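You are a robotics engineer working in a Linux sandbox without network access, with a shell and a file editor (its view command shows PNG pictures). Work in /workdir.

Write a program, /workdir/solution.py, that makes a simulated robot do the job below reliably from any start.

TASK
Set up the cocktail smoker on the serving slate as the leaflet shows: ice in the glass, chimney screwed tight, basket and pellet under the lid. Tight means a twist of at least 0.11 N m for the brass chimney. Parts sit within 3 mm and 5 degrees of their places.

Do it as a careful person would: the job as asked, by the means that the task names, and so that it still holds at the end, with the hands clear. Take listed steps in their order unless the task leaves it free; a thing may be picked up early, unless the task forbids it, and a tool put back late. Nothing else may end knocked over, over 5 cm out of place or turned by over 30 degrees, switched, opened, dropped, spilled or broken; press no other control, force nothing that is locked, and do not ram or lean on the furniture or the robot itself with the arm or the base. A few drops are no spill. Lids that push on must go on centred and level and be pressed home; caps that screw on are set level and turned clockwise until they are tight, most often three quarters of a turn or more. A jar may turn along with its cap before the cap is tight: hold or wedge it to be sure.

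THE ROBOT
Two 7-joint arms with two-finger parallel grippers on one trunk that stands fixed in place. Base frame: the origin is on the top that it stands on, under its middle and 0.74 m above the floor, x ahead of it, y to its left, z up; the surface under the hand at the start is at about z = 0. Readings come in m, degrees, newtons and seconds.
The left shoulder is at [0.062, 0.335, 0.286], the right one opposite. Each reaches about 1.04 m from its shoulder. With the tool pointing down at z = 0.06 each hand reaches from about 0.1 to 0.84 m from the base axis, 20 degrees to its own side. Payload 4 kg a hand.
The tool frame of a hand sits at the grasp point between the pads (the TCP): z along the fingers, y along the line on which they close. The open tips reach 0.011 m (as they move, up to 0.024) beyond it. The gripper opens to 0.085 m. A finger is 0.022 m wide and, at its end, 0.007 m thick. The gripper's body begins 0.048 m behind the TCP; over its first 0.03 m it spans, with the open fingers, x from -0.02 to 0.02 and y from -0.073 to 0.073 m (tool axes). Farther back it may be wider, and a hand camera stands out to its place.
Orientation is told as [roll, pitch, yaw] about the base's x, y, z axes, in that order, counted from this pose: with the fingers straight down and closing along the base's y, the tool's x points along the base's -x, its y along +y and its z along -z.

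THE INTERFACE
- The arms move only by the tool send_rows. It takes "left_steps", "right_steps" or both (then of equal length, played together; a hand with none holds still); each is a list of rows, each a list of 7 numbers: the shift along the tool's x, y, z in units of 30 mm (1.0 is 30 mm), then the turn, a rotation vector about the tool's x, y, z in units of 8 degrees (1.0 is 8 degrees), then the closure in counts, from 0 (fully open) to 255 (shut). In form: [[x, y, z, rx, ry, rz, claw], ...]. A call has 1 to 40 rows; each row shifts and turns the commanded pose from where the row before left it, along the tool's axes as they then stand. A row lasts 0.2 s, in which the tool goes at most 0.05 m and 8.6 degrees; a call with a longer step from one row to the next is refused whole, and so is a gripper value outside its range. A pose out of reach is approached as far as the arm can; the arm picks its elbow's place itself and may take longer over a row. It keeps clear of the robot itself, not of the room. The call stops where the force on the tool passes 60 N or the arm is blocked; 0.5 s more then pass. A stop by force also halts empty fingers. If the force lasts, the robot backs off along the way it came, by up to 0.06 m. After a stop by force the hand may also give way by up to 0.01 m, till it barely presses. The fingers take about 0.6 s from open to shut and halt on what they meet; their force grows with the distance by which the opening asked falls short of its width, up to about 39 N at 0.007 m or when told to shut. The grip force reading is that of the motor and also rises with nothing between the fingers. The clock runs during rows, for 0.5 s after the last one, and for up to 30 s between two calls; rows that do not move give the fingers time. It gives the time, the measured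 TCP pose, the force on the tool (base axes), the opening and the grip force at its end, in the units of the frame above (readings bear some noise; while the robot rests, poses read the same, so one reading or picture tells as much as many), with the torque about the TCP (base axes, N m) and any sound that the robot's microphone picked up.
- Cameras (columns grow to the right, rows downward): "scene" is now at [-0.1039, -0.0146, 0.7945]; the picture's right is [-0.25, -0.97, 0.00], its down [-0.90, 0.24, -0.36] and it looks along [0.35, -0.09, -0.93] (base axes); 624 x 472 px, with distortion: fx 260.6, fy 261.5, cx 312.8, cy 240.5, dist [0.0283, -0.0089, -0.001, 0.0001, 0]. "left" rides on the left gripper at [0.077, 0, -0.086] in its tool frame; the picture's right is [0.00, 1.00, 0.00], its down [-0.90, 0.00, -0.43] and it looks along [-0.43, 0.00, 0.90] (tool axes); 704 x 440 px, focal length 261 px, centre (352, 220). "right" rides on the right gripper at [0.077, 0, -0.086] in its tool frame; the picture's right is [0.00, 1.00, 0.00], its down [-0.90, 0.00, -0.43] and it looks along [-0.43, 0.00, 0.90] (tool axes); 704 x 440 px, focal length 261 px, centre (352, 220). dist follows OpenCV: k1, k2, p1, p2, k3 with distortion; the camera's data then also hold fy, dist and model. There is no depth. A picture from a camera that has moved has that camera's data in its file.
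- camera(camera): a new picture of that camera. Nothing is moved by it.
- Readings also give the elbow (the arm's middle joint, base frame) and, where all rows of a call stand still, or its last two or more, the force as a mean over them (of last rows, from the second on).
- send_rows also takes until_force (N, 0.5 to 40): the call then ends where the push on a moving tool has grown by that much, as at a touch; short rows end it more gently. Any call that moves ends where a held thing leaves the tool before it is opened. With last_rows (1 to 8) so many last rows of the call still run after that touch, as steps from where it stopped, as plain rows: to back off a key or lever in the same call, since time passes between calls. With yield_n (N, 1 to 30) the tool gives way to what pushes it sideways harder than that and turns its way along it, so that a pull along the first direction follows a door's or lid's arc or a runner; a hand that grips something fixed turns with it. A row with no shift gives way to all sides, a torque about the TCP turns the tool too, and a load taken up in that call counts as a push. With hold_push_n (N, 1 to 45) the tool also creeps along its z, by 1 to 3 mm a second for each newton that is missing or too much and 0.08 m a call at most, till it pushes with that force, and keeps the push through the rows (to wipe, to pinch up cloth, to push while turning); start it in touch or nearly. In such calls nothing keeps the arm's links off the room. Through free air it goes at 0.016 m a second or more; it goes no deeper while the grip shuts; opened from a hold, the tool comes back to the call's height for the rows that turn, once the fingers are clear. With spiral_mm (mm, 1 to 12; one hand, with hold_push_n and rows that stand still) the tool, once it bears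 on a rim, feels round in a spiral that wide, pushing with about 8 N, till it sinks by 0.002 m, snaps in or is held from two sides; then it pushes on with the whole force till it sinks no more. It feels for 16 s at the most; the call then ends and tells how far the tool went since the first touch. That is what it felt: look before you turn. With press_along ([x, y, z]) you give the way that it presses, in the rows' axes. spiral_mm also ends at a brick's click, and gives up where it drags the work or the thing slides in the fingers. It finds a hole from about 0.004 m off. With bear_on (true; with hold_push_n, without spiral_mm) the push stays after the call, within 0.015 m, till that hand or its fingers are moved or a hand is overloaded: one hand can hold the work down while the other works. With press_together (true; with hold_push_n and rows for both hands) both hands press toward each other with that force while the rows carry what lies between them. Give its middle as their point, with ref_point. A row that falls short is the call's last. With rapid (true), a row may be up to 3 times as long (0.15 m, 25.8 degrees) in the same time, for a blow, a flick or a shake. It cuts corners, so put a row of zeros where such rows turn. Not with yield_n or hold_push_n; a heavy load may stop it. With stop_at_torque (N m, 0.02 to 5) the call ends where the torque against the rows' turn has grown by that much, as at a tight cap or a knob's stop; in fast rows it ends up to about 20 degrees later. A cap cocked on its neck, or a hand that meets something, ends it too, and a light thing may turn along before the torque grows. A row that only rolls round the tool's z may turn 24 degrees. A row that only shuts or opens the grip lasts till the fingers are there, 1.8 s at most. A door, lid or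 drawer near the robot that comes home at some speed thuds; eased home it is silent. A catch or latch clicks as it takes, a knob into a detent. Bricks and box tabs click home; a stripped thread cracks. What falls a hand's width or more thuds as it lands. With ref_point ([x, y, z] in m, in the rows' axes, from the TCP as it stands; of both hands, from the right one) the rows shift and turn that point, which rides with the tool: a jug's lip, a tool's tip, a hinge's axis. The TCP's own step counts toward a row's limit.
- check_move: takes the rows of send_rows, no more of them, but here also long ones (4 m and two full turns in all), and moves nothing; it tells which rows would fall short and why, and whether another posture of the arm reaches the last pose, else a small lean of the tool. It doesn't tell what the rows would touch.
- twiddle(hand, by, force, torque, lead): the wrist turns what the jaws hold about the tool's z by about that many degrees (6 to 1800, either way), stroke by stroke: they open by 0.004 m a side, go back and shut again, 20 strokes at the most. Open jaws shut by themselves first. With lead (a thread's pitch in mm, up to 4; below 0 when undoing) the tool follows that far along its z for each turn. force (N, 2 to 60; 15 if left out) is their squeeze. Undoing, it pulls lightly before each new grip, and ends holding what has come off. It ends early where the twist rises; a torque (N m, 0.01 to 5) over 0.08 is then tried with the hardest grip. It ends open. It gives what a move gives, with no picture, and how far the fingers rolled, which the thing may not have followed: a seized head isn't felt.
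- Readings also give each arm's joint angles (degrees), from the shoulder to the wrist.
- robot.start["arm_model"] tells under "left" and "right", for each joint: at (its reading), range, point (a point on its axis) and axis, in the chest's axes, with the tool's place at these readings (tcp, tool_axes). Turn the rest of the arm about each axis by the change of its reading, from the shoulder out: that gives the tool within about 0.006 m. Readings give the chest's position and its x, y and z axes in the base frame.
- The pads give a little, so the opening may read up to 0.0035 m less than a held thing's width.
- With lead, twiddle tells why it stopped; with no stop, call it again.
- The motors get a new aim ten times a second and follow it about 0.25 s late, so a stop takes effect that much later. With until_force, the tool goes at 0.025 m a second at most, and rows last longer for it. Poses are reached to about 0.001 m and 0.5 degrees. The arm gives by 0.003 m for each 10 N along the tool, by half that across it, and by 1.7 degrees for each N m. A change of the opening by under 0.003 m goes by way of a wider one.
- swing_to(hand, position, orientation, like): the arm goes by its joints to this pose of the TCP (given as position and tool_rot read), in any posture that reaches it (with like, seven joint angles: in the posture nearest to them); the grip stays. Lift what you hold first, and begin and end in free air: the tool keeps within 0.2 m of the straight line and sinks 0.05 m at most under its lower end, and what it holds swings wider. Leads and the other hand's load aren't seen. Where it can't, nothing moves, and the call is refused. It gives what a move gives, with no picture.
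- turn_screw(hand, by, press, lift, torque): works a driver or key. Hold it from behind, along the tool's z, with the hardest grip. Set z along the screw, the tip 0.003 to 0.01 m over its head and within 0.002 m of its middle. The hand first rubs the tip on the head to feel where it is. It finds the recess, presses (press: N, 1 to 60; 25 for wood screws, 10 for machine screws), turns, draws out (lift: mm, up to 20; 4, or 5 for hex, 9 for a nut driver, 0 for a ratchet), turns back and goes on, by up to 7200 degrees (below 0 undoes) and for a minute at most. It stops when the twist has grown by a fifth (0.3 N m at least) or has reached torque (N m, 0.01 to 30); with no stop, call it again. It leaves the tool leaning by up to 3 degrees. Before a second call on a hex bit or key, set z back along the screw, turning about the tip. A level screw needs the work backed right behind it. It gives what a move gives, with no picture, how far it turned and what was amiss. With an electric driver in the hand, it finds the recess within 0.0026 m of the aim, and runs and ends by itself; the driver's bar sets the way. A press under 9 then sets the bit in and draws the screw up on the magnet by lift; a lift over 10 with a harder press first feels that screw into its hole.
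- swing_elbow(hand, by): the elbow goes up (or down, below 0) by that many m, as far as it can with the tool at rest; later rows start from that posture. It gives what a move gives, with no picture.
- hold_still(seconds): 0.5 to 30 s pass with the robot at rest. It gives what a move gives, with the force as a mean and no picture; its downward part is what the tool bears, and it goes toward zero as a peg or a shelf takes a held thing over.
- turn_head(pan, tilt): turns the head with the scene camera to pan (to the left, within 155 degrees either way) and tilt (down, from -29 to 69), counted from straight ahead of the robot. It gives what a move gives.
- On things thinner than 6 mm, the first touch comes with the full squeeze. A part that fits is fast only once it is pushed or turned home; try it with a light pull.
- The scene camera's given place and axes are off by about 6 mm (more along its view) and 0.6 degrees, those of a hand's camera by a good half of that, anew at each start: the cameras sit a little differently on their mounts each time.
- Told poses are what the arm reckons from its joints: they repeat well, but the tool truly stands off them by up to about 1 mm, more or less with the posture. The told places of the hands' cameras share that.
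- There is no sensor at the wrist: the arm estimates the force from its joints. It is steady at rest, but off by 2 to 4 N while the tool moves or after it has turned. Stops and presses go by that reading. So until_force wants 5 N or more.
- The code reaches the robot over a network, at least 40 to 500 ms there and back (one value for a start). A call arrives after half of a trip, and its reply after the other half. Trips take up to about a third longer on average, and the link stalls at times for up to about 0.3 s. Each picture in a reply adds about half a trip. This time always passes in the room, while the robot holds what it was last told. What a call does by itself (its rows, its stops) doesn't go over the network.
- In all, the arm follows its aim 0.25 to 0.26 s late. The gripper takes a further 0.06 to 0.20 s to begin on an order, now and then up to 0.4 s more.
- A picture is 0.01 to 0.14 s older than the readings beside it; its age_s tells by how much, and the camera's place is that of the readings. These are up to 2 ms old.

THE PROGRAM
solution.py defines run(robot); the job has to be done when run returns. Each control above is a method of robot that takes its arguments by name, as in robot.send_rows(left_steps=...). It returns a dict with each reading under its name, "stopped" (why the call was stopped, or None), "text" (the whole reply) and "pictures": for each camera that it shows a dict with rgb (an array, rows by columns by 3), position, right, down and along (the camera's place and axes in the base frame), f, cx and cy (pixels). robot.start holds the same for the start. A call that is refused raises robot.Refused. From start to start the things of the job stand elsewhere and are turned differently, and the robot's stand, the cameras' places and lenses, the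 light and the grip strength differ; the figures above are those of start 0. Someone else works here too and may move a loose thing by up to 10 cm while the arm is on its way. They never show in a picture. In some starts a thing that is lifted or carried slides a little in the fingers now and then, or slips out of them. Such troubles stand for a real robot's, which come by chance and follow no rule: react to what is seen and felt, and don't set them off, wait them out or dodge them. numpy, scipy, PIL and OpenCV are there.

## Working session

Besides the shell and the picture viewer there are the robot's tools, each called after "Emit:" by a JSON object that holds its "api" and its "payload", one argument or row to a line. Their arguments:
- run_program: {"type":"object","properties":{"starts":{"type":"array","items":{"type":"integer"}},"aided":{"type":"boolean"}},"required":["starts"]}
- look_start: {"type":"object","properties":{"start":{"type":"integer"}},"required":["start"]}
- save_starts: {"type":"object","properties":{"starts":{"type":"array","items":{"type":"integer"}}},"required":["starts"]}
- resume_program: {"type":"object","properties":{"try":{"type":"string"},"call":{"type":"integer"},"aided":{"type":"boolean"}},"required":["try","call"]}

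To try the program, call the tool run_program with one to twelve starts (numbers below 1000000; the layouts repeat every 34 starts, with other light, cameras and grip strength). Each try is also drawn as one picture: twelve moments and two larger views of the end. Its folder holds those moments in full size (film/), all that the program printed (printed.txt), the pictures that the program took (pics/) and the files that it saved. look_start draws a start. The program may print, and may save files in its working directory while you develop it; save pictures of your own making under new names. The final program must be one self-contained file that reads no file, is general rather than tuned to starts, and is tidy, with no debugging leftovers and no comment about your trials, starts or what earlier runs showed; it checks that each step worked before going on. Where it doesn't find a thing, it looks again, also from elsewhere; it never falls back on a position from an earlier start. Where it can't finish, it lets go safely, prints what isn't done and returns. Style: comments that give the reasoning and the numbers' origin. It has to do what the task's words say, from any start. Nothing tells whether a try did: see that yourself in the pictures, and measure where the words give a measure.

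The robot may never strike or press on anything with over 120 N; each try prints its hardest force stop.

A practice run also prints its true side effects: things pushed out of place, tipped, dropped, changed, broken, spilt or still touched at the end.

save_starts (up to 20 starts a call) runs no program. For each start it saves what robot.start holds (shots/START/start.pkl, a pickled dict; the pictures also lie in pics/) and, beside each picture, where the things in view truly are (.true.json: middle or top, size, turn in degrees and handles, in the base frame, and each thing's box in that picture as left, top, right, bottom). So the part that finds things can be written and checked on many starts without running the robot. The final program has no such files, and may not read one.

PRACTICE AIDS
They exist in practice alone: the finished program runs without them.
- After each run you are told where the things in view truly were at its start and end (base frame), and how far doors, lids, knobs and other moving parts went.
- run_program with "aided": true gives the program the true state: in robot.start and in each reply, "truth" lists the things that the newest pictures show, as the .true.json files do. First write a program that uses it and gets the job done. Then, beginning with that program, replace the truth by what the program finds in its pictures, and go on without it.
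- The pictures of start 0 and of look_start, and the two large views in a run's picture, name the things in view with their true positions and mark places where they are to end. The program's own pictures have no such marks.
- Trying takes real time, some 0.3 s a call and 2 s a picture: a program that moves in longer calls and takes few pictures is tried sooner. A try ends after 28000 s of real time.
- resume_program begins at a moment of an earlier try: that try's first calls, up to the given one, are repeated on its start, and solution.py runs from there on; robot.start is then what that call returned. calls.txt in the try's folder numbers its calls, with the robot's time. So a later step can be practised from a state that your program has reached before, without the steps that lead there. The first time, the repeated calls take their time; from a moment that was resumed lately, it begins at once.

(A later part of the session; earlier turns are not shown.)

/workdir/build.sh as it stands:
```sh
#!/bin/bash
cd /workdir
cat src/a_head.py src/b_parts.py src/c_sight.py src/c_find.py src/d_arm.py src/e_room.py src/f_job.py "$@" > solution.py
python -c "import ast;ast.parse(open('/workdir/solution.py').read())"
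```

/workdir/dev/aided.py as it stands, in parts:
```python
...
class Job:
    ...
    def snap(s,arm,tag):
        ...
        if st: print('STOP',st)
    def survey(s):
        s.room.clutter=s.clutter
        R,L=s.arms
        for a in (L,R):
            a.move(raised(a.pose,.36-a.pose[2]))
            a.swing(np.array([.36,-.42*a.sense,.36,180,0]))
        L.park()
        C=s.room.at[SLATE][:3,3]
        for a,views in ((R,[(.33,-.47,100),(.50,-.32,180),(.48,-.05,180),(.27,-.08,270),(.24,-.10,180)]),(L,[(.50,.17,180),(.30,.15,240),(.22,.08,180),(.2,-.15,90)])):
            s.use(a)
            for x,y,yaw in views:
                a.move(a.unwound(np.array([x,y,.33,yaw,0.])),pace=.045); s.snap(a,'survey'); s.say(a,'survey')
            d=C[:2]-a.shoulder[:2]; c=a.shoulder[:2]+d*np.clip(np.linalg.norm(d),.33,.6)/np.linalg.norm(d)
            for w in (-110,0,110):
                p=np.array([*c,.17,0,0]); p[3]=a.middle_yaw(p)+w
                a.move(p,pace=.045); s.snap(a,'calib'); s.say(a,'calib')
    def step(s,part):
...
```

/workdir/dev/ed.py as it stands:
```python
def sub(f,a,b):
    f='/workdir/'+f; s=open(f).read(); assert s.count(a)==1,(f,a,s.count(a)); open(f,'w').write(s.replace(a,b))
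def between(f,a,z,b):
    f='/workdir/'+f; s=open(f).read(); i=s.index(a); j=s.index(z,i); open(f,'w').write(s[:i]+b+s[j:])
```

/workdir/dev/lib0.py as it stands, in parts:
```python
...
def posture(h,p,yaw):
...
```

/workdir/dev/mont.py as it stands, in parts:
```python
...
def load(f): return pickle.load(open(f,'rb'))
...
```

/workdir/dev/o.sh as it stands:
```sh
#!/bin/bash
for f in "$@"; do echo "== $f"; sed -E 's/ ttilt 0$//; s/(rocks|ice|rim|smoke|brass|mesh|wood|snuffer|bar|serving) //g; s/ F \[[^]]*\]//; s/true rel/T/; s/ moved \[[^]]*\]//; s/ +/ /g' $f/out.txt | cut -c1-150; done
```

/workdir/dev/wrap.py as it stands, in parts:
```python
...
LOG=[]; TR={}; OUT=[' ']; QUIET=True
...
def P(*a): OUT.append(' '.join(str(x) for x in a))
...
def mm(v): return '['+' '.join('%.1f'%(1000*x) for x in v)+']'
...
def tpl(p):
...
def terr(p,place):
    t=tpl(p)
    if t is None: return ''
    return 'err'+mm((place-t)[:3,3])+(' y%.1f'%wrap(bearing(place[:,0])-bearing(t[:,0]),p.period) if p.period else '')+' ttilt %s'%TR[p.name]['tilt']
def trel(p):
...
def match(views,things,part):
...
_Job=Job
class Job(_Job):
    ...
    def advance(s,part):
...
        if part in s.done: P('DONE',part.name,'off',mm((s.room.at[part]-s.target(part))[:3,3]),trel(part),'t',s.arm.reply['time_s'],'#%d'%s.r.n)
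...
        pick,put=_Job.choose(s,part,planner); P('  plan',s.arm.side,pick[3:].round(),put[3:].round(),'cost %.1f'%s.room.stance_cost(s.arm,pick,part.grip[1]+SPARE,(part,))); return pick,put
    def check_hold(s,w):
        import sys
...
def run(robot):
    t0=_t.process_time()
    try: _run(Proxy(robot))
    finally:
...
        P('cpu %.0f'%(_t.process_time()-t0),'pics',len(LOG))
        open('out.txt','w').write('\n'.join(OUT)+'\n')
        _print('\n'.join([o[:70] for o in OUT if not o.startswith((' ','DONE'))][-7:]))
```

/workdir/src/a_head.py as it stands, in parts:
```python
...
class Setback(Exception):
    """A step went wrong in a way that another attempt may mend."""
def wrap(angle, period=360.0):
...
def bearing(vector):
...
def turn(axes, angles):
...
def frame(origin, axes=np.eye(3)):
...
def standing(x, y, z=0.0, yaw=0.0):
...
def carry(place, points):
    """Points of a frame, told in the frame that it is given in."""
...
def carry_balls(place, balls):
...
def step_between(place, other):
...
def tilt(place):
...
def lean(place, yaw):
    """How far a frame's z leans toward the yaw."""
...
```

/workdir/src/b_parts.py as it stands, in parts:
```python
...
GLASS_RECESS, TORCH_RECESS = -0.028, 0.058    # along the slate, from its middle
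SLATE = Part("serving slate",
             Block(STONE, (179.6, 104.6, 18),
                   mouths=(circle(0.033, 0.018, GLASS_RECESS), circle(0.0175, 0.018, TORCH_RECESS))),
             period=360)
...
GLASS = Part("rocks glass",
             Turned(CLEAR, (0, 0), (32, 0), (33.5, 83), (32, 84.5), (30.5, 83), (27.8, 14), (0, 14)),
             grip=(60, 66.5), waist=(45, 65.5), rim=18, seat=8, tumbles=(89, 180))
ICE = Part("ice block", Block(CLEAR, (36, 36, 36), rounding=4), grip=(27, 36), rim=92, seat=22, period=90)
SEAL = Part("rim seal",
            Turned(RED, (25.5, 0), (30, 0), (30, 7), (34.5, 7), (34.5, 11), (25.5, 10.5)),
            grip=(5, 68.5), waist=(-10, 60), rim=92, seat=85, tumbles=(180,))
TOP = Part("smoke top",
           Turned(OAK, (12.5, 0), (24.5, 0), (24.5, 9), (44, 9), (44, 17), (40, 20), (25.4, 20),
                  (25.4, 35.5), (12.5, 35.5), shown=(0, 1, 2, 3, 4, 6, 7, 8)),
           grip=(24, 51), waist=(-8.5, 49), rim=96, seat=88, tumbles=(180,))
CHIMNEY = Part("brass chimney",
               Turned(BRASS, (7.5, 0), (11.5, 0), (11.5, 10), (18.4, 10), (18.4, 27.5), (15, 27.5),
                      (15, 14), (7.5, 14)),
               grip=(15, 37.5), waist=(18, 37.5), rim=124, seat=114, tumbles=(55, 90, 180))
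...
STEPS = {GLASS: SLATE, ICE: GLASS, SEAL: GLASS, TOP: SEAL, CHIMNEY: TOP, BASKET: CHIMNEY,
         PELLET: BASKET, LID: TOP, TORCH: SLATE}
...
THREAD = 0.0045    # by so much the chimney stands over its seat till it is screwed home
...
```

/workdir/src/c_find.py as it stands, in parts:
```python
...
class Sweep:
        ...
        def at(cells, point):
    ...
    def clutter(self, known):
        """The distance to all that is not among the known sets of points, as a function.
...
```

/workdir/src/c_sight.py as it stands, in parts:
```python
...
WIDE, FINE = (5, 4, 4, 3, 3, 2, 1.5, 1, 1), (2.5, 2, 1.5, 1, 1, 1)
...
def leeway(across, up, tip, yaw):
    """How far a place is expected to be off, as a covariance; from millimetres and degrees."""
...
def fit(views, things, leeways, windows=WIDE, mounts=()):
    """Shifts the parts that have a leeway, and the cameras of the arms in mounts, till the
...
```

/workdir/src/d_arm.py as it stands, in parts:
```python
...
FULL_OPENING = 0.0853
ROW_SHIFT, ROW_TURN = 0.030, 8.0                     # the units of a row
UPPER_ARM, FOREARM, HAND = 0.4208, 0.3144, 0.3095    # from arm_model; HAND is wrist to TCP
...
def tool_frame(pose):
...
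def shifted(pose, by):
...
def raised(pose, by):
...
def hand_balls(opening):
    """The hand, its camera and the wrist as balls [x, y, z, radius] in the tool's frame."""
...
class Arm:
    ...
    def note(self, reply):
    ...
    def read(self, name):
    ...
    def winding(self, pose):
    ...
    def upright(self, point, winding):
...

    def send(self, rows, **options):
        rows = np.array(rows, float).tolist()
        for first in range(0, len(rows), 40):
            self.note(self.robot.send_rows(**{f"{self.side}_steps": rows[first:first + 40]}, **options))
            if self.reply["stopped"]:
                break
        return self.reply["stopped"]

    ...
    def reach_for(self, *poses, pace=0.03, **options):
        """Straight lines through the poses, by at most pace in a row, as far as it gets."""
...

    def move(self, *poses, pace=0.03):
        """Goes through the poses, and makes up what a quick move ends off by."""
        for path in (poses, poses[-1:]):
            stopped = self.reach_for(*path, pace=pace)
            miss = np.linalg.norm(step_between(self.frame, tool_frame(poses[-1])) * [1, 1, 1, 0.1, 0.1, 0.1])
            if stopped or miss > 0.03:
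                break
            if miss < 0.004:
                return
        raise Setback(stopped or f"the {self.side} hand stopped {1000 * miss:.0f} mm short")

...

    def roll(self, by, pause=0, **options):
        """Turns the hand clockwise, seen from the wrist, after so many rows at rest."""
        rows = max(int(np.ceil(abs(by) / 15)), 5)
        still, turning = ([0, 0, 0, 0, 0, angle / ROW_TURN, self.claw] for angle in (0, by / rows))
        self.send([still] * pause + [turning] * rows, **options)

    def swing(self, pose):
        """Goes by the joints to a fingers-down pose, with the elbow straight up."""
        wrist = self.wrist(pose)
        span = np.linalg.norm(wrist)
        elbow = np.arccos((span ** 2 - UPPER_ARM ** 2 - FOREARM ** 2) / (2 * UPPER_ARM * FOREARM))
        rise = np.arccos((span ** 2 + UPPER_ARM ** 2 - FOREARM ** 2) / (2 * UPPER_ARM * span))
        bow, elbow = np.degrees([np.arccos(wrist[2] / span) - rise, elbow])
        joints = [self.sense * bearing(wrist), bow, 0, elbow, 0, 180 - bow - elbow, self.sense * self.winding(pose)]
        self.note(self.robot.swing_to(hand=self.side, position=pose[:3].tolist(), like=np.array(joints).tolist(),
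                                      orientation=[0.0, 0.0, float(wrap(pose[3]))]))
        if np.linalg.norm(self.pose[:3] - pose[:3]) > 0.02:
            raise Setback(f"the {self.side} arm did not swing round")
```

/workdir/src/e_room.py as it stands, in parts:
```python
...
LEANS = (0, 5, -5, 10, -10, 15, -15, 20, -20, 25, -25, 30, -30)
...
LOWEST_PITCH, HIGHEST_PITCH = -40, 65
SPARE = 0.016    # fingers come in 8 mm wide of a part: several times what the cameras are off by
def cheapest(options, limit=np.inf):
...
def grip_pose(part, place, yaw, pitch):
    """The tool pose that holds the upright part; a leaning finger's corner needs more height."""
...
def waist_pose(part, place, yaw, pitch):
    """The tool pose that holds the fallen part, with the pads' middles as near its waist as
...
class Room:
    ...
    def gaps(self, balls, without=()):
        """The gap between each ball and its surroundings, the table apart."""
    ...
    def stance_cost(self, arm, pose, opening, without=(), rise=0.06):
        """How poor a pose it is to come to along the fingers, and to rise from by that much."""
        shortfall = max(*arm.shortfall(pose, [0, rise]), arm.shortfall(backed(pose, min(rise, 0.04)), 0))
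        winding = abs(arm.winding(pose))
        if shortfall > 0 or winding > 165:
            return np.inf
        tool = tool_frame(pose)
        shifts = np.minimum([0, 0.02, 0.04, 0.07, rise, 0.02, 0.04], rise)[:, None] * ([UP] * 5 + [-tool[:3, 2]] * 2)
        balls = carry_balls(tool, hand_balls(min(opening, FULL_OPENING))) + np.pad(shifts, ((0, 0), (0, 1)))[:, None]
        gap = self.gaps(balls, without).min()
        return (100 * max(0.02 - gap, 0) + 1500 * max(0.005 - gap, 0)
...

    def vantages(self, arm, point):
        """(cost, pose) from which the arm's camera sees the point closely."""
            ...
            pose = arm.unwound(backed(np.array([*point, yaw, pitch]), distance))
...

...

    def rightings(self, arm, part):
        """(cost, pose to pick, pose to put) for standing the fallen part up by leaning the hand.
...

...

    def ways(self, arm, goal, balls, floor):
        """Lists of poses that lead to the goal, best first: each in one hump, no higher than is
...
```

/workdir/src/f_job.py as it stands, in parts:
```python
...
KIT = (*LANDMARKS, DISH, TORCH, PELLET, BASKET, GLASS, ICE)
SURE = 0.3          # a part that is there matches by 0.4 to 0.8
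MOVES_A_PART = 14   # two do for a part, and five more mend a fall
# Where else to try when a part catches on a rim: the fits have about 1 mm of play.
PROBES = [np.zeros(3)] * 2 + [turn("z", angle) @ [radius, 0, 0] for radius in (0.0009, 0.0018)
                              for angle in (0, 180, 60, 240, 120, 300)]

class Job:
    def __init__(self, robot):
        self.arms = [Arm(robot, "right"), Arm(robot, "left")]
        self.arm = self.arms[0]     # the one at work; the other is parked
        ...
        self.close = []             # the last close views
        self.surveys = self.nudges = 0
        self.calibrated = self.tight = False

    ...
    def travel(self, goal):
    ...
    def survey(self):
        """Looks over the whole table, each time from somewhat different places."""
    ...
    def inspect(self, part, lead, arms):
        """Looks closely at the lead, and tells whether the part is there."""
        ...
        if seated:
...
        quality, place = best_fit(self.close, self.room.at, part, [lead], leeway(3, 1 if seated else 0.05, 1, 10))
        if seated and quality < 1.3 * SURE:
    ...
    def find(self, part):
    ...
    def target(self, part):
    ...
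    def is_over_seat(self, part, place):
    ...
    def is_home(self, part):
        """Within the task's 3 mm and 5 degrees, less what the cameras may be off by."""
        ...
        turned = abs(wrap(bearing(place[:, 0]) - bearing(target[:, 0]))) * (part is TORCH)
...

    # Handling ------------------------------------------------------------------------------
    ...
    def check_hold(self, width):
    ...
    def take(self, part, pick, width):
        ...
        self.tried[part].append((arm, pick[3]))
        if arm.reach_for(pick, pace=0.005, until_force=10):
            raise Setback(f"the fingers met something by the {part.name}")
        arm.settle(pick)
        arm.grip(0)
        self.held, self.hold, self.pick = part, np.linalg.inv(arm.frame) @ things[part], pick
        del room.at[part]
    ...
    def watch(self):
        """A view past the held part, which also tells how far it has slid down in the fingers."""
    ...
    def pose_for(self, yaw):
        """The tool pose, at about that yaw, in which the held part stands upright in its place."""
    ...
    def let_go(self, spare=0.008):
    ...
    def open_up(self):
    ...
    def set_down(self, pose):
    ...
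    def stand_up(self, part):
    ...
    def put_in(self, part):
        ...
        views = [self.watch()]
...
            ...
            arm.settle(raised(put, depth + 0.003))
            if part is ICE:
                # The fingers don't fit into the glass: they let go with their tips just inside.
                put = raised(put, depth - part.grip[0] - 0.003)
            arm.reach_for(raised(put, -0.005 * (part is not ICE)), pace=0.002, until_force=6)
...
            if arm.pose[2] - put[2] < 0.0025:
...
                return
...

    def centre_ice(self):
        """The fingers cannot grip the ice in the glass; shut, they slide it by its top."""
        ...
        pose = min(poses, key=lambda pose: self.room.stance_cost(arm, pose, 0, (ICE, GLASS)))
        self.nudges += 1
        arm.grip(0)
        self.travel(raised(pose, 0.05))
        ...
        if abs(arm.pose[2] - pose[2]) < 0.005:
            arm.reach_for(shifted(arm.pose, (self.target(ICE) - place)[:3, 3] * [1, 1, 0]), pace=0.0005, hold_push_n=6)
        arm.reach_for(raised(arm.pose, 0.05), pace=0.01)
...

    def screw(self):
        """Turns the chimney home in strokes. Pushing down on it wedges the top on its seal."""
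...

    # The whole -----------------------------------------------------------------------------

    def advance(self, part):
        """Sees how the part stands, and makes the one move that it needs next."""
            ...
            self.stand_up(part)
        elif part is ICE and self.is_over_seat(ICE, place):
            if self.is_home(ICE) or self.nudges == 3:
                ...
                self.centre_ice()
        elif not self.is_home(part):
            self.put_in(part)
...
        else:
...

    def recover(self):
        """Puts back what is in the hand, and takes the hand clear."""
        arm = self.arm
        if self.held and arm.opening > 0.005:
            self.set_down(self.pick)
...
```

```bash
cd /workdir/dev; python - <<'E'
from ed import *
between('src/d_arm.py','    def move(self','    def roll','''    def move(self, *poses, **options):
        """Goes through the poses, and makes up what a quick move ends off by."""
        for path, within in ((poses, 0.003), (poses[-1:], 0.01)):
            stopped = self.reach_for(*path, **options)
            miss = np.linalg.norm(step_between(self.frame, tool_frame(poses[-1])) * [1, 1, 1, 0.1, 0.1, 0.1])
            if stopped or miss > 0.03:
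                break
            if miss < within:
                return
        raise Setback(stopped or f"the {self.side} hand stopped {1000 * miss:.0f} mm short")

    def grip(self, opening, back=0.0):
        self.claw = float(np.clip(255 * (1 - opening / FULL_OPENING), 0, 255))
        self.send([[0, 0, -back / ROW_SHIFT, 0, 0, 0, self.claw]] * (back > 0) + [[0, 0, 0, 0, 0, 0, self.claw]])

''')
between('src/d_arm.py','''        wrist = self.wrist(pose)
        span = np.linalg.norm(wrist)''','        self.note(self.robot.swing_to','''        heading, bow, elbow = self.posture(pose)
        joints = [self.sense * heading, bow, 0, elbow, 0, 180 - bow - elbow, self.sense * self.winding(pose)]
''')
sub('src/d_arm.py','''    def send(self''','''    def posture(self, pose):
        """With the elbow straight up: the arm's heading, the upper arm's bow and the elbow's bend."""
        wrist = self.wrist(pose)
        span = np.linalg.norm(wrist)
        elbow = np.arccos((span ** 2 - UPPER_ARM ** 2 - FOREARM ** 2) / (2 * UPPER_ARM * FOREARM))
        rise = np.arccos((span ** 2 + UPPER_ARM ** 2 - FOREARM ** 2) / (2 * UPPER_ARM * span))
        return bearing(wrist), np.degrees(np.arccos(wrist[2] / span) - rise), np.degrees(elbow)

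    def wrist_bend(self, pose):
        heading, bow, elbow = self.posture(pose)
        return tilt(turn("yz", [bow + elbow, heading]).T @ tool_frame(pose)[:3, :3])

    def send(self''')
between('src/e_room.py','        gap = self.gaps(balls, without).min()','    def vantages','''        gap, bend = self.gaps(balls, without).min(), arm.wrist_bend(pose)
        # The wrist bends by 117 degrees at most, and when nearly straight it has to spin.
        return (100 * max(0.02 - gap, 0) + 1500 * max(0.005 - gap, 0) + max(bend - 112, 30 - bend, 0) / 4
                + 20 * max(shortfall + 0.02, 0) + 0.6 * (winding / 150) ** 2 + abs(pose[4]) / 20)

''')
between('src/e_room.py','    def rightings','    def ways','''    def yards(self, arm, part):
        """(cost, x, y, yaw) of free spots at which the hand has room to lean both ways."""
        here = carry(self.at[part], part.middle)
        for x, y in [here[:2], *product(np.arange(0.12, 0.55, 0.06), np.arange(-0.42, 0.3, 0.06))]:
            if self.gaps(np.array([[x, y, 0.01, part.reach]]), (part,))[0] > 0.02:
                for yaw in range(0, 360, 30):
                    cost = max(self.stance_cost(arm, np.array([x, y, 0.02, yaw, pitch]), part.waist[1] + SPARE, (part,))
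                               for pitch in (LOWEST_PITCH, 15, HIGHEST_PITCH))
                    yield cost + 4 * np.hypot(x - here[0], y - here[1]), x, y, yaw

    def rightings(self, arm, part):
        """(cost, pose to pick, pose to put) for standing the fallen part up by leaning the hand.
        What is upside down goes onto its side first, or just past its edge if it is flat.
        Where the hand has no room to lean, the part is only taken to where it has."""
        place, width = self.at[part], part.waist[1]
        inverted = tilt(place) > 160
        swing = 90 if inverted and len(part.tumbles) > 1 else min(tilt(place), HIGHEST_PITCH - LOWEST_PITCH)
        picks = []
        for yaw in bearing(place[:, 2]) + np.arange(0, 360, 30 if inverted else 180):
            turns = [(pitch, pitch) for pitch in LEANS]
            for low in np.unique(np.linspace(LOWEST_PITCH, HIGHEST_PITCH - swing, 4)):
                both = [(low, low + swing), (low + swing, low)]
                turns += both if inverted else [both[int(lean(place, yaw) > 0)]]
            for pitch, end in turns:
                pick = waist_pose(part, place, yaw, pitch)
                balls = carry_balls(tool_frame(pick), hand_balls(min(width + SPARE, FULL_OPENING)))
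                if np.min(part.distance(place, balls[:, :3]) - balls[:, 3]) > 0.002:
                    picks.append((self.stance_cost(arm, pick, width + SPARE, (part,)) + 7 * (end == pitch), pick, end))
        yards = cheapest(self.yards(arm, part))[:12:3]
        for (cost, pick, end), (more, x, y, yaw) in product(cheapest(picks), yards):
            put = np.array([x, y, 0, yaw, end])
            put[2] = -carry(tool_frame(put) @ np.linalg.inv(tool_frame(pick)) @ place, part.points)[:, 2].min()
            yield cost + more, pick, put

''')
between('src/f_job.py','# Where else to try','\n\nclass Job','')
between('src/f_job.py','        if arm.reach_for(pick, pace','        arm.grip(0)\n        self.held,','        arm.move(pick, pace=0.005, until_force=10)\n')
between('src/f_job.py','        for probe in PROBES:','    def centre_ice','''        for _ in range(3):
            self.travel(raised(self.pose_for(put[3]), depth + 0.012))
            views.append(self.watch())
            things = fit(views, room.at, {support: leeway(2, 1, 0.2, 1)})
            if match(views, things, support) < 0.7 * SURE:
                self.done = [other for other in self.done if other is not support]
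                raise Setback(f"the {support.name} is not where it was")
            room.at = things
            # The fingers don't fit into the glass: they let the ice go with their tips just inside.
            put = raised(self.pose_for(put[3]), (depth - part.grip[0] - 0.003) * (part is ICE))
            arm.reach_for(raised(self.pose_for(put[3]), depth + 0.004), raised(put, -0.005 * (part is not ICE)),
                          pace=0.002, until_force=6)
            self.check_hold(part.grip[1])
            if arm.pose[2] - put[2] > 0.0025:    # it has caught on the rim
                arm.roll(0, hold_push_n=6, spiral_mm=3)
                self.check_hold(part.grip[1])
            if arm.pose[2] - put[2] < 0.004:
                self.let_go(0.005 if part is ICE else 0.008)
                room.at[part] = self.target(part)
                return
        raise Setback(f"the {part.name} does not go in")

''')
sub('src/f_job.py','(self.target(ICE) - place)[:3, 3] * [1, 1, 0])','self.to_axis(ICE))')
sub('src/f_job.py','        self.nudges += 1\n','')
between('src/f_job.py','    def screw(self):','    # The whole ---','''    def come_over_chimney(self):
        """Gives the pose from which the hand can grip the chimney and turn it by half a turn."""
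        options = []
        for arm, middle in product(self.arms, (0, 35, -35, 70, -70)):
            point = grip_pose(CHIMNEY, self.room.at[CHIMNEY], 0, 0)[:3]
            cost = max(self.room.stance_cost(arm, arm.upright(point, middle + by), ROUND_CHIMNEY, (CHIMNEY, TOP))
                       for by in range(-90, 91, 30))
            options.append((min(cost, 50) + 2 * arm.parked, middle, arm))
        _, middle, arm = cheapest(options)[0]
        if arm is not self.arm and not self.inspect(CHIMNEY, self.room.at[CHIMNEY], [arm]):
            raise Setback("the brass chimney is not found")
        place = standing(0, 0, -THREAD / 2) @ self.target(CHIMNEY)
        pose = arm.upright(grip_pose(CHIMNEY, place, 0, 0)[:3], middle + 90)
        arm.grip(ROUND_CHIMNEY)
        self.travel(raised(pose, 0.03))
        return pose

    def grip_chimney(self, pose):
        self.arm.move(pose, pace=0.01)
        self.arm.grip(0)
        if abs(self.arm.opening - CHIMNEY.grip[1]) > 0.004:
            raise Setback("the brass chimney is not between the fingers")

    def screw(self):
        """Turns the chimney home in strokes. Pushing down on it wedges the top on its seal, which
        then slips only well over the twist that is asked for, and so spares the thread."""
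        pose, arm, twists = self.come_over_chimney(), self.arm, []
        # The thread takes three turns; the strokes after these are short, to feel it come tight.
        for by, push in [(180, 12)] * 6 + [(20, PUSH)] * 8:
            self.grip_chimney(pose)
            arm.roll(by, pause=4, hold_push_n=push)
            gripping = arm.read("moment")[2]
            arm.grip(ROUND_CHIMNEY, back=0.0003 * push)    # the arm has given way by that much
            twists.append(gripping - arm.read("moment")[2])    # the reading's zero drifts as it turns
            P("  stroke",by,gripping,arm.read("moment")[2],round(twists[-1],2),[round(TR[p.name]["yaw"]) for p in (CHIMNEY,TOP,GLASS)],wrap(TR[CHIMNEY.name]["yaw"]-TR[TOP.name]["yaw"]),mm((arm.pose-pose)[:3]))
            # A reading is off by up to 0.12 N m, so three in a row must come to 0.22 on average.
            self.tight = len(twists) > 8 and np.mean(twists[-3:]) > 0.22
            if self.tight:
                break
            arm.roll(-by)
        arm.reach_for(raised(arm.pose, 0.03), pace=0.01)
        self.room.at[CHIMNEY] = standing(0, 0, -THREAD) @ self.target(CHIMNEY)
        self.open_up()

    def centre_top(self):
        """Screwing shoves the top about within its play. It is eased back by its chimney."""
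        pose, arm, by = self.come_over_chimney(), self.arm, self.to_axis(CHIMNEY)
        self.grip_chimney(pose)
        arm.reach_for(raised(arm.pose, 0.002), raised(shifted(arm.pose, by), 0.002),
                      raised(shifted(arm.pose, by), -0.002), pace=0.001)
        arm.grip(ROUND_CHIMNEY)
        arm.reach_for(raised(arm.pose, 0.03), pace=0.01)
        for part in (TOP, CHIMNEY):
            self.room.at[part] = frame(by) @ self.room.at[part]
        self.open_up()

''')
between('src/f_job.py','        elif part is ICE and self.is_over_seat(ICE','    def recover','''        elif not self.is_home(part):
            self.put_in(part)
        elif part is CHIMNEY and not (self.tight and (self.target(part) - place)[2, 3] > THREAD / 2):
            self.screw()
        elif self.nudges.get(part) and np.linalg.norm(self.to_axis(part)) > 0.0017:
            self.nudges[part] -= 1
            self.centre_ice() if part is ICE else self.centre_top()
        else:
            self.done.append(part)

''')
sub('src/f_job.py','self.surveys = self.nudges = 0','self.nudges = {ICE: 3, CHIMNEY: 3}    # how often each may still be pushed to the middle\n        self.surveys = 0')
sub('src/f_job.py','MOVES_A_PART = 14 ','PUSH = 45\nROUND_CHIMNEY = 0.05\nMOVES_A_PART = 14 ')
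sub('src/f_job.py','''        return np.hypot(*off[:2]) < 0.0025 and -0.01 < off[2] < 0.0025 and max(tilt(place), turned) < 4
''','''        if part is ICE:
            return self.is_over_seat(part, place)
        return np.hypot(*off[:2]) < 0.0025 and -0.01 < off[2] < 0.003 and max(tilt(place), turned) < 4

    def to_axis(self, part):
        """The level shift that would bring the part over the middle of the glass's recess."""
        return (self.target(GLASS) - self.room.at[part])[:3, 3] * [1, 1, 0]
''')
sub('src/f_job.py','''            self.room.at = fit(self.close, {**self.room.at, part: lead}, {STEPS[part]: leeway(0.5, 0.3, 0.1, 0.3)}, FINE)
''','''            under = dict.fromkeys((SLATE, STEPS[part]), leeway(0.5, 0.3, 0.1, 0.3))
            self.room.at = fit(self.close, {**self.room.at, part: lead}, under, FINE)
''')
# dev: state snapshots
sub('dev/wrap.py',"        s.part=part.name; _Job.advance(s,part)\n","""        s.part=part.name
        cl=dict(zip(s.room.clutter.__code__.co_freevars,[c.cell_contents for c in s.room.clutter.__closure__]))
        SNAP[s.r.n]=dict(part=part.name,arms=[(a.mount,a.bias.copy(),a.looks,a.parked,a.claw) for a in s.arms],arm=s.arms.index(s.arm),at={p.name:x for p,x in s.room.at.items()},done=[p.name for p in s.done],field=cl['field'],tight=s.tight,tried=[p.name for p in KIT if s.tried[p]])
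        _Job.advance(s,part)
""")
sub('dev/wrap.py',"LOG=[];","LOG=[]; SNAP={}; RESUME=None;")
sub('dev/wrap.py',"    def choose(s,part,planner):","""    def survey(s):
        global RESUME
        if not RESUME: return _Job.survey(s)
        RESUME=None
    def recover(s):
        if not RESUME: return _Job.recover(s)
        d=pickle.load(open('/workdir/runs/%s/snap.pkl'%RESUME[0],'rb'))[RESUME[1]]; N={p.name:p for p in KIT}
        for a,x in zip(s.arms,d['arms']): a.mount,a.bias,a.looks,a.parked,a.claw=x; a.note(a.reply)
        s.arm=s.arms[d['arm']]; s.room.at={N[k]:x for k,x in d['at'].items()}; s.done=[N[k] for k in d['done']]; s.tight=d['tight']; s.calibrated=True; s.surveys=1
        for k in d['tried']: s.tried[N[k]].append((None,0))
        field=d['field']
        def distance(points):
            cells=(points-[-.1,-.6,0])/.004; w=np.clip(cells,0,np.array(field.shape)-1)
            return .004*(ndimage.map_coordinates(field,w.T,order=1)+np.linalg.norm(cells-w,axis=1))
        s.room.clutter=distance
    def choose(s,part,planner):""")
sub('dev/wrap.py',"        pickle.dump(LOG,open('log.pkl','wb'))","        pickle.dump(LOG,open('log.pkl','wb')); pickle.dump(SNAP,open('snap.pkl','wb'))")
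sub('dev/wrap.py',"    return 'err'+mm((place-t)[:3,3])","    if TR[p.name]['tilt']>20:\n        q=carry(place,p.points); return 'miderr'+mm((carry(place,p.middle)-TR[p.name]['centre']))+' ttilt %s'%TR[p.name]['tilt']\n    return 'err'+mm((place-t)[:3,3])")
sub('dev/wrap.py',"trel(part),'t',","trel(part),'axis',mm(-s.to_axis(part)[:2]),mm((tpl(part)[:3,3]-carry(tpl(SLATE),[GLASS_RECESS,0,0]))[:2]) if TR else '','t',")
E
cd ..; cat > dev/topple.py <<'E'

def _run(robot):
    job=Job(robot); job.recover(); job.survey()
    def tip(part):
        # lay over by 90 degrees with the righting machinery
        room=job.room; place=room.at[part]; w=part.waist[1]
        def planner(arm):
            yards=cheapest(room.yards(arm,part))[:9:3]
            up=tilt(place)<30
            for yaw in bearing(place[:,2])+np.arange(0,360,30 if up else 180):
                for p0,p1 in ((-38,64),(64,-38)) if len(part.tumbles)==1 and part.tumbles[0]==180 else ((-30,60),(60,-30)):
                    if not up and (p1-p0)*lean(place,yaw)<0: continue
                    pick=waist_pose(part,place,yaw,p0)
                    if part is TOP: pick=raised(pick,.022)
                    c=room.stance_cost(arm,pick,w+SPARE,(part,))
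                    for m,x,y,yw in yards:
                        put=np.array([x,y,0,yw,p1]); put[2]=-carry(tool_frame(put)@np.linalg.inv(tool_frame(pick))@place,part.points)[:,2].min()
                        yield c+m,pick,put
        pick,put=job.choose(part,planner); job.take(part,pick,part.grip[1] if part is SEAL else w); job.set_down(put)
    for part,n in PARTS:
        job.part=part.name
        try:
            for k in range(n): job.find(part); tip(part)
            job.recover(); job.survey(); P('TIPPED',part.name,TR[part.name]['tilt'])
        except Setback as e: P('tip failed',e); job.recover(); job.survey()
        for k in range(5):
            try:
                job.find(part)
                if tilt(job.room.at[part])<30: break
                job.stand_up(part)
            except Setback as e: P('setback',e); job.recover(); job.survey()
        P('END',part.name,TR[part.name]['tilt'],'#%d'%robot.n)
E
echo "PARTS=((PELLET,1),(BASKET,2),(LID,1),(CHIMNEY,2),(TORCH,1))" > dev/par.py; ./build.sh dev/wrap.py dev/topple.py dev/par.py
```

```text
(no output)
```

Emit:
{"api": "run_program", "payload": {
  "starts": [13],
  "aided": true
}}

```text
start 13: the program ran to its end; ended at 2328 s after 1093 calls; force stops 0; side effects: none; picture: runs/025_start13/film.png
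truly, at the start (base frame, m): serving slate middle [0.353, -0.119, 0.009], turned -91.0 degrees; rocks glass middle [0.114, 0.046, 0.042], turned 25.0 degrees; ice block middle [0.541, 0.123, 0.018], turned -171.0 degrees; rim seal middle [0.274, 0.061, 0.006], turned -152.0 degrees; smoke top middle [0.475, -0.005, 0.018], turned -90.0 degrees; mesh basket middle [0.431, -0.348, 0.012], turned -54.0 degrees; wood pellet middle [0.488, -0.29, 0.016], turned -147.0 degrees; snuffer lid middle [0.368, -0.28, 0.035], turned 22.0 degrees; bar torch middle [0.128, -0.066, 0.054], turned -165.0 degrees; brass chimney middle [0.159, -0.141, 0.014], turned 157.0 degrees; smoker leaflet middle [0.629, -0.125, 0.133], turned -90.0 degrees; ice dish middle [0.38, 0.055, 0.005], turned -90.0 degrees; button plate middle [0.475, 0.23, 0.014], turned -90.0 degrees; thumb nut middle [0.39, 0.165, 0.01], turned -90.0 degrees; plate rest middle [0.475, 0.23, 0.006], turned -90.0 degrees; thumb nut middle [0.335, 0.165, 0.01], turned -90.0 degrees
truly, at the end (base frame, m): serving slate middle [0.353, -0.119, 0.009], turned -91.0 degrees; rocks glass middle [0.114, 0.046, 0.042], turned 25.0 degrees; ice block middle [0.541, 0.123, 0.018], turned -171.0 degrees; rim seal middle [0.274, 0.061, 0.006], turned -152.0 degrees; smoke top middle [0.475, -0.005, 0.018], turned -90.0 degrees; mesh basket middle [0.3, -0.406, 0.014], turned -180.0 degrees; wood pellet middle [0.481, -0.402, 0.016], turned -40.0 degrees; snuffer lid middle [0.356, -0.292, 0.035], turned -14.0 degrees; bar torch middle [0.119, 0.175, 0.018], turned -3.0 degrees; brass chimney middle [0.142, -0.179, 0.014], turned 64.0 degrees; ice dish middle [0.38, 0.055, 0.005], turned -90.0 degrees; thumb nut middle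 [0.335, 0.165, 0.01], turned -90.0 degrees; yellow button middle [0.273, 0.203, 0.007], turned -90.0 degrees
setback the bar torch is not found
setback the bar torch is not found
setback the bar torch is not found
setback the bar torch is not found
setback the bar torch is not found
END bar torch 79 #1093
cpu 432 pics 239
```

```bash
cd /workdir; ls; ls runs | tail -8; dev/o.sh runs/025_start13 | cut -c1-200 | head -150
```

```text
build.sh
dev
pics
runs
shots
solution.py
src
start0
021_start3
022_start13
022_start18
022_start2
022_start5
023_start5
024_start5
025_start13
== runs/025_start13
 
 seen pellet r v15 1 q0.66 [487.7 -289.9 0.0] tilt 0.2 err[-0.3 0.1 0.0]
 plan right [ 50. -30.] [270. 60.] cost 3.0
 take pellet v17 q0.66 err[-0.5 0.2 -0.2]
 chart pellet q0.64 [480.1 -391.5 9.9] tilt 90 miderr[0.2 -0.1 -0.1] ttilt 90
TIPPED pellet 90
setback the pellet is not where it was
 chart pellet q0.58 [396.9 -482.5 9.9] tilt 90 miderr[-0.7 -0.0 -0.1] ttilt 90
 seen pellet r v38 1 q0.64 [396.2 -482.0 9.9] tilt 89.3 miderr[-1.4 0.6 0.1] ttilt 90
 seen pellet r v38 26 q0.70 [421.7 -462.1 9.8] tilt 89.4 miderr[-0.6 1.2 0.0] ttilt 90
 plan right [ 38. -30.] [270. 60.] cost 1.7
 take pellet v40 q0.59 miderr[-0.6 1.3 0.1] ttilt 90
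 seen pellet r v42 1 q0.63 [480.1 -402.2 -0.1] tilt 0.6 err[-0.9 -0.2 -0.1]
 seen pellet r v42 26 q0.68 [480.1 -402.1 -1.1] tilt 0.5 err[-0.9 -0.1 -1.1]
END pellet 0 #183
 seen basket r v44 1 q0.50 [430.3 -348.1 0.1] tilt 0.8 err[-0.7 -0.1 0.1]
 plan right [148. -30.] [270. 60.] cost 1.5
 take basket v46 q0.33 err[-0.6 0.0 0.5]
 seen basket r v48 1 q0.38 [293.9 -391.6 14.2] tilt 90.0 miderr[1.7 0.4 1.2] ttilt 90
 seen basket r v48 27 q0.41 [293.0 -391.4 13.3] tilt 89.9 miderr[0.9 0.6 0.3] ttilt 90
 plan right [89. 60.] [270. -30.] cost 5.6
 take basket v50 q0.28 miderr[-0.1 0.5 0.4] ttilt 90
 chart pellet q0.52 [480.8 -402.0 -0.0] tilt 0 err[-0.2 -0.0 -0.0]
 chart basket q0.58 [292.2 -412.1 24.0] tilt 180 miderr[0.2 -0.1 -0.0] ttilt 180
TIPPED basket 180
 seen basket l v61 1 q0.56 [292.8 -411.2 24.0] tilt 175.2 miderr[0.8 1.8 0.0] ttilt 180
 seen basket l v61 27 q0.59 [292.7 -411.1 22.0] tilt 175.3 miderr[0.8 1.9 -1.9] ttilt 180
 plan right [179. -25.] [270. 65.] cost 1.3
 take basket v63 q0.36 miderr[-3.0 0.0 -1.7] ttilt 180
 seen basket r v65 1 q0.37 [299.8 -417.2 13.8] tilt 92.1 miderr[-0.1 0.8 -0.6] ttilt 90
 seen basket r v65 27 q0.44 [299.2 -392.9 12.6] tilt 88.8 miderr[-0.7 1.1 -1.1] ttilt 90
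 plan right [ 91. -24.] [270. 65.] cost 1.3
 take basket v67 q0.17 miderr[-0.9 1.1 -0.8] ttilt 90
setback the basket is not where it was
 chart pellet q0.52 [480.7 -402.1 0.1] tilt 0 err[-0.3 -0.1 0.1]
 chart basket q0.56 [300.0 -393.3 13.7] tilt 90 miderr[0.1 0.7 -0.3] ttilt 90
 seen basket l v77 1 q0.39 [304.2 -391.2 13.7] tilt 96.8 miderr[4.0 2.9 -1.7] ttilt 90
 seen basket l v77 27 q0.40 [303.8 -391.0 12.2] tilt 96.8 miderr[3.6 3.1 -3.2] ttilt 90
 plan right [ 89. -32.] [270. 65.] cost 1.6
 take basket v79 q0.19 miderr[-1.3 7.8 -2.8] ttilt 90
setback the basket is not where it was
 chart pellet q0.54 [481.1 -402.3 0.1] tilt 0 err[0.1 -0.3 0.1]
 chart basket q0.57 [300.0 -393.6 13.7] tilt 90 miderr[-0.0 0.4 -0.3] ttilt 90
 seen basket l v89 1 q0.40 [300.1 -391.3 13.7] tilt 97.4 miderr[-0.0 2.8 -1.8] ttilt 90
 seen basket l v89 27 q0.44 [299.9 -391.0 11.5] tilt 97.4 miderr[-0.2 3.1 -4.0] ttilt 90
 plan right [ 90. -32.] [270. 65.] cost 1.7
 take basket v91 q0.18 miderr[-1.4 9.1 -3.4] ttilt 90
setback the basket is not where it was
 chart pellet q0.54 [480.8 -402.0 0.0] tilt 0 err[-0.2 -0.0 0.0]
 chart basket q0.59 [299.9 -393.2 13.7] tilt 90 miderr[-0.1 0.8 -0.3] ttilt 90
 seen basket l v101 1 q0.40 [303.4 -391.3 13.7] tilt 96.8 miderr[3.2 2.7 -1.7] ttilt 90
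 seen basket l v101 27 q0.44 [300.0 -391.0 11.2] tilt 96.7 miderr[-0.2 3.1 -4.2] ttilt 90
 plan right [ 89. -32.] [270. 65.] cost 1.6
 take basket v103 q0.17 miderr[-1.0 9.1 -3.6] ttilt 90
setback the basket is not where it was
 chart pellet q0.54 [480.8 -402.3 0.1] tilt 0 err[-0.2 -0.3 0.1]
 chart basket q0.58 [300.1 -393.4 13.7] tilt 90 miderr[0.1 0.6 -0.3] ttilt 90
END basket 90 #487
 seen lid l v113 1 q0.55 [369.1 -280.5 0.1] tilt 0.1 err[1.1 -0.5 0.1]
 plan right [153. -30.] [180. 60.] cost 1.5
 take lid v115 q0.53 err[-0.2 -0.1 0.0]
 #521 check_move ["(row 1: the arm would meet the robot's body; "]++++++
 #528 send_rows ['right hand out of reach, approached as far as the arm can: row 2 (row 2: the arm would meet the robo']
 chart lid q0.48 [148.9 180.2 25.5] tilt 90 miderr[0.9 0.3 -0.5] ttilt 90
 chart pellet q0.54 [480.9 -401.9 -0.0] tilt 0 err[-0.1 0.1 -0.0]
 chart basket q0.62 [300.1 -393.1 13.7] tilt 90 miderr[0.1 0.9 -0.3] ttilt 90
TIPPED lid 90
 seen lid l v126 1 q0.51 [149.0 180.4 25.5] tilt 89.9 miderr[1.0 0.4 -0.5] ttilt 90
 seen lid l v126 50 q0.51 [149.0 180.4 25.4] tilt 89.9 miderr[1.0 0.5 -0.5] ttilt 90
 plan right [360. -25.] [300. 65.] cost 1.5
 take lid v128 q0.49 miderr[1.1 0.5 -0.4] ttilt 90
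 seen lid r v130 1 q0.56 [355.1 -291.8 0.4] tilt 0.0 err[-0.9 0.2 0.4]
 seen lid r v130 50 q0.57 [355.0 -291.8 -0.0] tilt 0.0 err[-1.0 0.2 -0.0]
END lid 0 #594
 seen chimney r v132 1 q0.45 [158.9 -141.0 0.0] tilt 0.5 err[-0.1 -0.0 0.0]
 plan right [177. -30.] [240. 60.] cost 5.5
 take chimney v134 q0.45 err[0.1 0.2 0.6]
 seen chimney r v136 1 q0.47 [432.5 -395.1 19.1] tilt 90.1 miderr[-0.4 0.0 0.1] ttilt 90
 seen chimney r v136 51 q0.51 [432.4 -395.1 18.3] tilt 89.7 miderr[-0.6 0.1 -0.6] ttilt 90
 plan right [240. -30.] [240. 60.] cost 3.2
 take chimney v138 q0.48 miderr[-0.4 -0.1 0.1] ttilt 90
 chart lid q0.57 [356.0 -291.9 0.2] tilt 0 err[-0.0 0.1 0.2]
 chart chimney q0.54 [425.9 -411.7 27.6] tilt 180 miderr[-0.1 0.3 -0.1] ttilt 180
 chart pellet q0.52 [480.9 -402.0 0.0] tilt 0 err[-0.1 0.0 0.0]
 chart basket q0.56 [299.8 -393.5 13.7] tilt 90 miderr[-0.0 0.5 -0.3] ttilt 90
TIPPED chimney 180
 seen chimney l v149 1 q0.55 [426.6 -412.0 27.6] tilt 179.1 miderr[0.4 0.1 -0.1] ttilt 180
 seen chimney l v149 51 q0.56 [426.7 -412.0 27.1] tilt 178.8 miderr[0.4 0.1 -0.7] ttilt 180
 #694 check_move ['(row 9: the arm would meet the other arm; sho']+++++
 plan left [129. 25.] [180. 25.] cost 2.2
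 take chimney v151 q0.52 miderr[0.5 0.2 -0.8] ttilt 180
 #717 check_move ["(row 2: the arm would meet the robot's body; "]
 seen chimney l v153 1 q0.48 [125.8 -179.0 27.1] tilt 179.3 miderr[0.7 -0.2 -0.7] ttilt 180
 seen chimney l v153 51 q0.48 [126.1 -179.2 27.8] tilt 179.3 miderr[1.0 -0.4 0.0] ttilt 180
 #729 check_move ["(row 7: the arm would meet the robot's body; "]++++++++++++++
 plan left [186. -30.] [180. 60.] cost 2.7
 take chimney v155 q0.51 miderr[1.0 -0.5 0.5] ttilt 180
 #760 check_move ["(row 1: the arm would meet the robot's body; "]+
 seen chimney l v157 1 q0.41 [120.1 -179.6 19.6] tilt 90.2 miderr[0.9 0.4 0.5] ttilt 90
 seen chimney l v157 51 q0.41 [120.1 -179.6 19.2] tilt 90.0 miderr[0.8 0.5 0.2] ttilt 90
 #773 check_move ["(row 9: the arm would meet the robot's body; "]+++
 plan left [180. -40.] [180. 50.] cost 3.6
 take chimney v159 q0.46 miderr[0.9 0.3 0.5] ttilt 90
 #793 check_move ["(row 1: the arm would meet the robot's body; "]
 seen chimney l v161 1 q0.46 [142.8 -178.9 0.8] tilt 0.3 err[0.8 0.1 0.8]
 seen chimney l v161 51 q0.48 [142.5 -178.7 0.2] tilt 0.3 err[0.5 0.3 0.2]
END chimney 0 #801
 seen torch l v163 1 q0.55 [137.8 -63.5 0.2] tilt 0.0 err[1.3 0.2 0.2] y1.0
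 #818 check_move ["(row 10: the arm would meet the robot's body;"]+++
 plan right [388. 60.] [180. -30.] cost 4.1
 take torch v165 q0.57 err[1.4 0.5 -0.0] y-0.3
 chart lid q0.58 [356.0 -292.0 0.3] tilt 0 err[-0.0 0.0 0.3]
 chart chimney q0.53 [142.7 -178.4 0.1] tilt 0 err[0.7 0.6 0.1]
 chart torch q0.22 [548.7 -300.8 0.0] tilt 0 miderr[429.7 -475.8 35.0] ttilt 79
 chart pellet q0.53 [481.0 -402.0 0.1] tilt 0 err[-0.0 -0.0 0.1]
 chart basket q0.54 [300.0 -393.3 13.7] tilt 90 miderr[0.1 0.7 -0.3] ttilt 90
TIPPED torch 79
 seen torch l v176 1 q0.19 [546.8 -297.1 0.0] tilt 1.7 miderr[427.8 -473.7 35.0] ttilt 79
 seen torch l v176 73 q0.24 [548.9 -297.7 0.5] tilt 1.7 miderr[428.8 -473.7 35.5] ttilt 79
 seen torch l v178 1 q0.10 [353.7 -177.2 8.3] tilt 2.7 miderr[236.0 -350.1 43.3] ttilt 79
 seen torch l v178 20 q0.12 [351.1 -176.7 17.3] tilt 15.5 miderr[239.1 -364.0 50.4] ttilt 79
setback the torch is not found
 chart lid q0.57 [355.9 -292.0 0.1] tilt 0 err[-0.1 -0.0 0.1]
 chart chimney q0.53 [142.6 -178.4 -0.0] tilt 0 err[0.6 0.6 -0.0]
 chart torch q0.23 [385.1 379.5 16.0] tilt 90 miderr[267.0 151.5 -2.0] ttilt 79
 chart pellet q0.53 [480.9 -402.1 -0.0] tilt 0 err[-0.1 -0.1 -0.0]
 chart basket q0.55 [300.0 -393.4 13.7] tilt 90 miderr[0.1 0.6 -0.3] ttilt 90
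 seen torch r v189 1 q0.11 [384.1 379.0 16.0] tilt 93.8 miderr[266.1 151.1 -5.5] ttilt 79
 seen torch r v189 73 q0.20 [385.6 326.6 -0.5] tilt 0.8 miderr[266.3 150.9 34.5] ttilt 79
 seen torch r v191 1 q0.07 [352.0 -177.2 7.7] tilt 0.9 miderr[233.2 -353.0 42.7] ttilt 79
 seen torch r v191 20 q0.12 [351.4 -177.2 16.2] tilt 16.9 miderr[239.5 -338.6 48.9] ttilt 79
setback the torch is not found
 chart lid q0.55 [355.8 -292.0 0.2] tilt 0 err[-0.2 -0.0 0.2]
 chart chimney q0.53 [142.4 -178.6 -0.0] tilt 0 err[0.4 0.4 -0.0]
 chart torch q0.25 [388.2 400.8 16.2] tilt 90 miderr[267.0 172.9 -1.8] ttilt 79
 chart pellet q0.55 [480.8 -402.2 0.0] tilt 0 err[-0.2 -0.2 0.0]
 chart basket q0.60 [299.8 -393.3 13.7] tilt 90 miderr[-0.2 0.7 -0.3] ttilt 90
 seen torch l v202 1 q0.12 [385.0 401.0 16.2] tilt 93.2 miderr[265.4 173.1 -4.8] ttilt 79
 seen torch l v202 73 q0.15 [383.8 340.5 -3.4] tilt 3.1 miderr[264.8 168.4 31.5] ttilt 79
 seen torch l v204 1 q0.10 [353.7 -176.6 9.1] tilt 1.8 miderr[235.7 -350.4 44.1] ttilt 79
 seen torch l v204 20 q0.11 [350.9 -177.1 17.9] tilt 15.8 miderr[239.8 -364.2 50.9] ttilt 79
setback the torch is not found
 chart lid q0.57 [355.8 -291.9 0.1] tilt 0 err[-0.2 0.1 0.1]
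 chart chimney q0.54 [142.3 -178.5 -0.0] tilt 0 err[0.3 0.5 -0.0]
 chart torch q0.20 [351.6 376.5 16.2] tilt 90 miderr[230.5 148.5 -1.8] ttilt 79
 chart pellet q0.52 [480.8 -402.1 0.1] tilt 0 err[-0.2 -0.1 0.1]
 chart basket q0.60 [300.0 -393.3 13.7] tilt 90 miderr[0.0 0.7 -0.3] ttilt 90
 seen torch r v215 1 q0.08 [357.3 375.3 16.2] tilt 93.0 miderr[231.9 147.8 -4.6] ttilt 79
 seen torch r v215 73 q0.14 [341.5 326.5 1.2] tilt 5.3 miderr[227.0 149.7 36.0] ttilt 79
```

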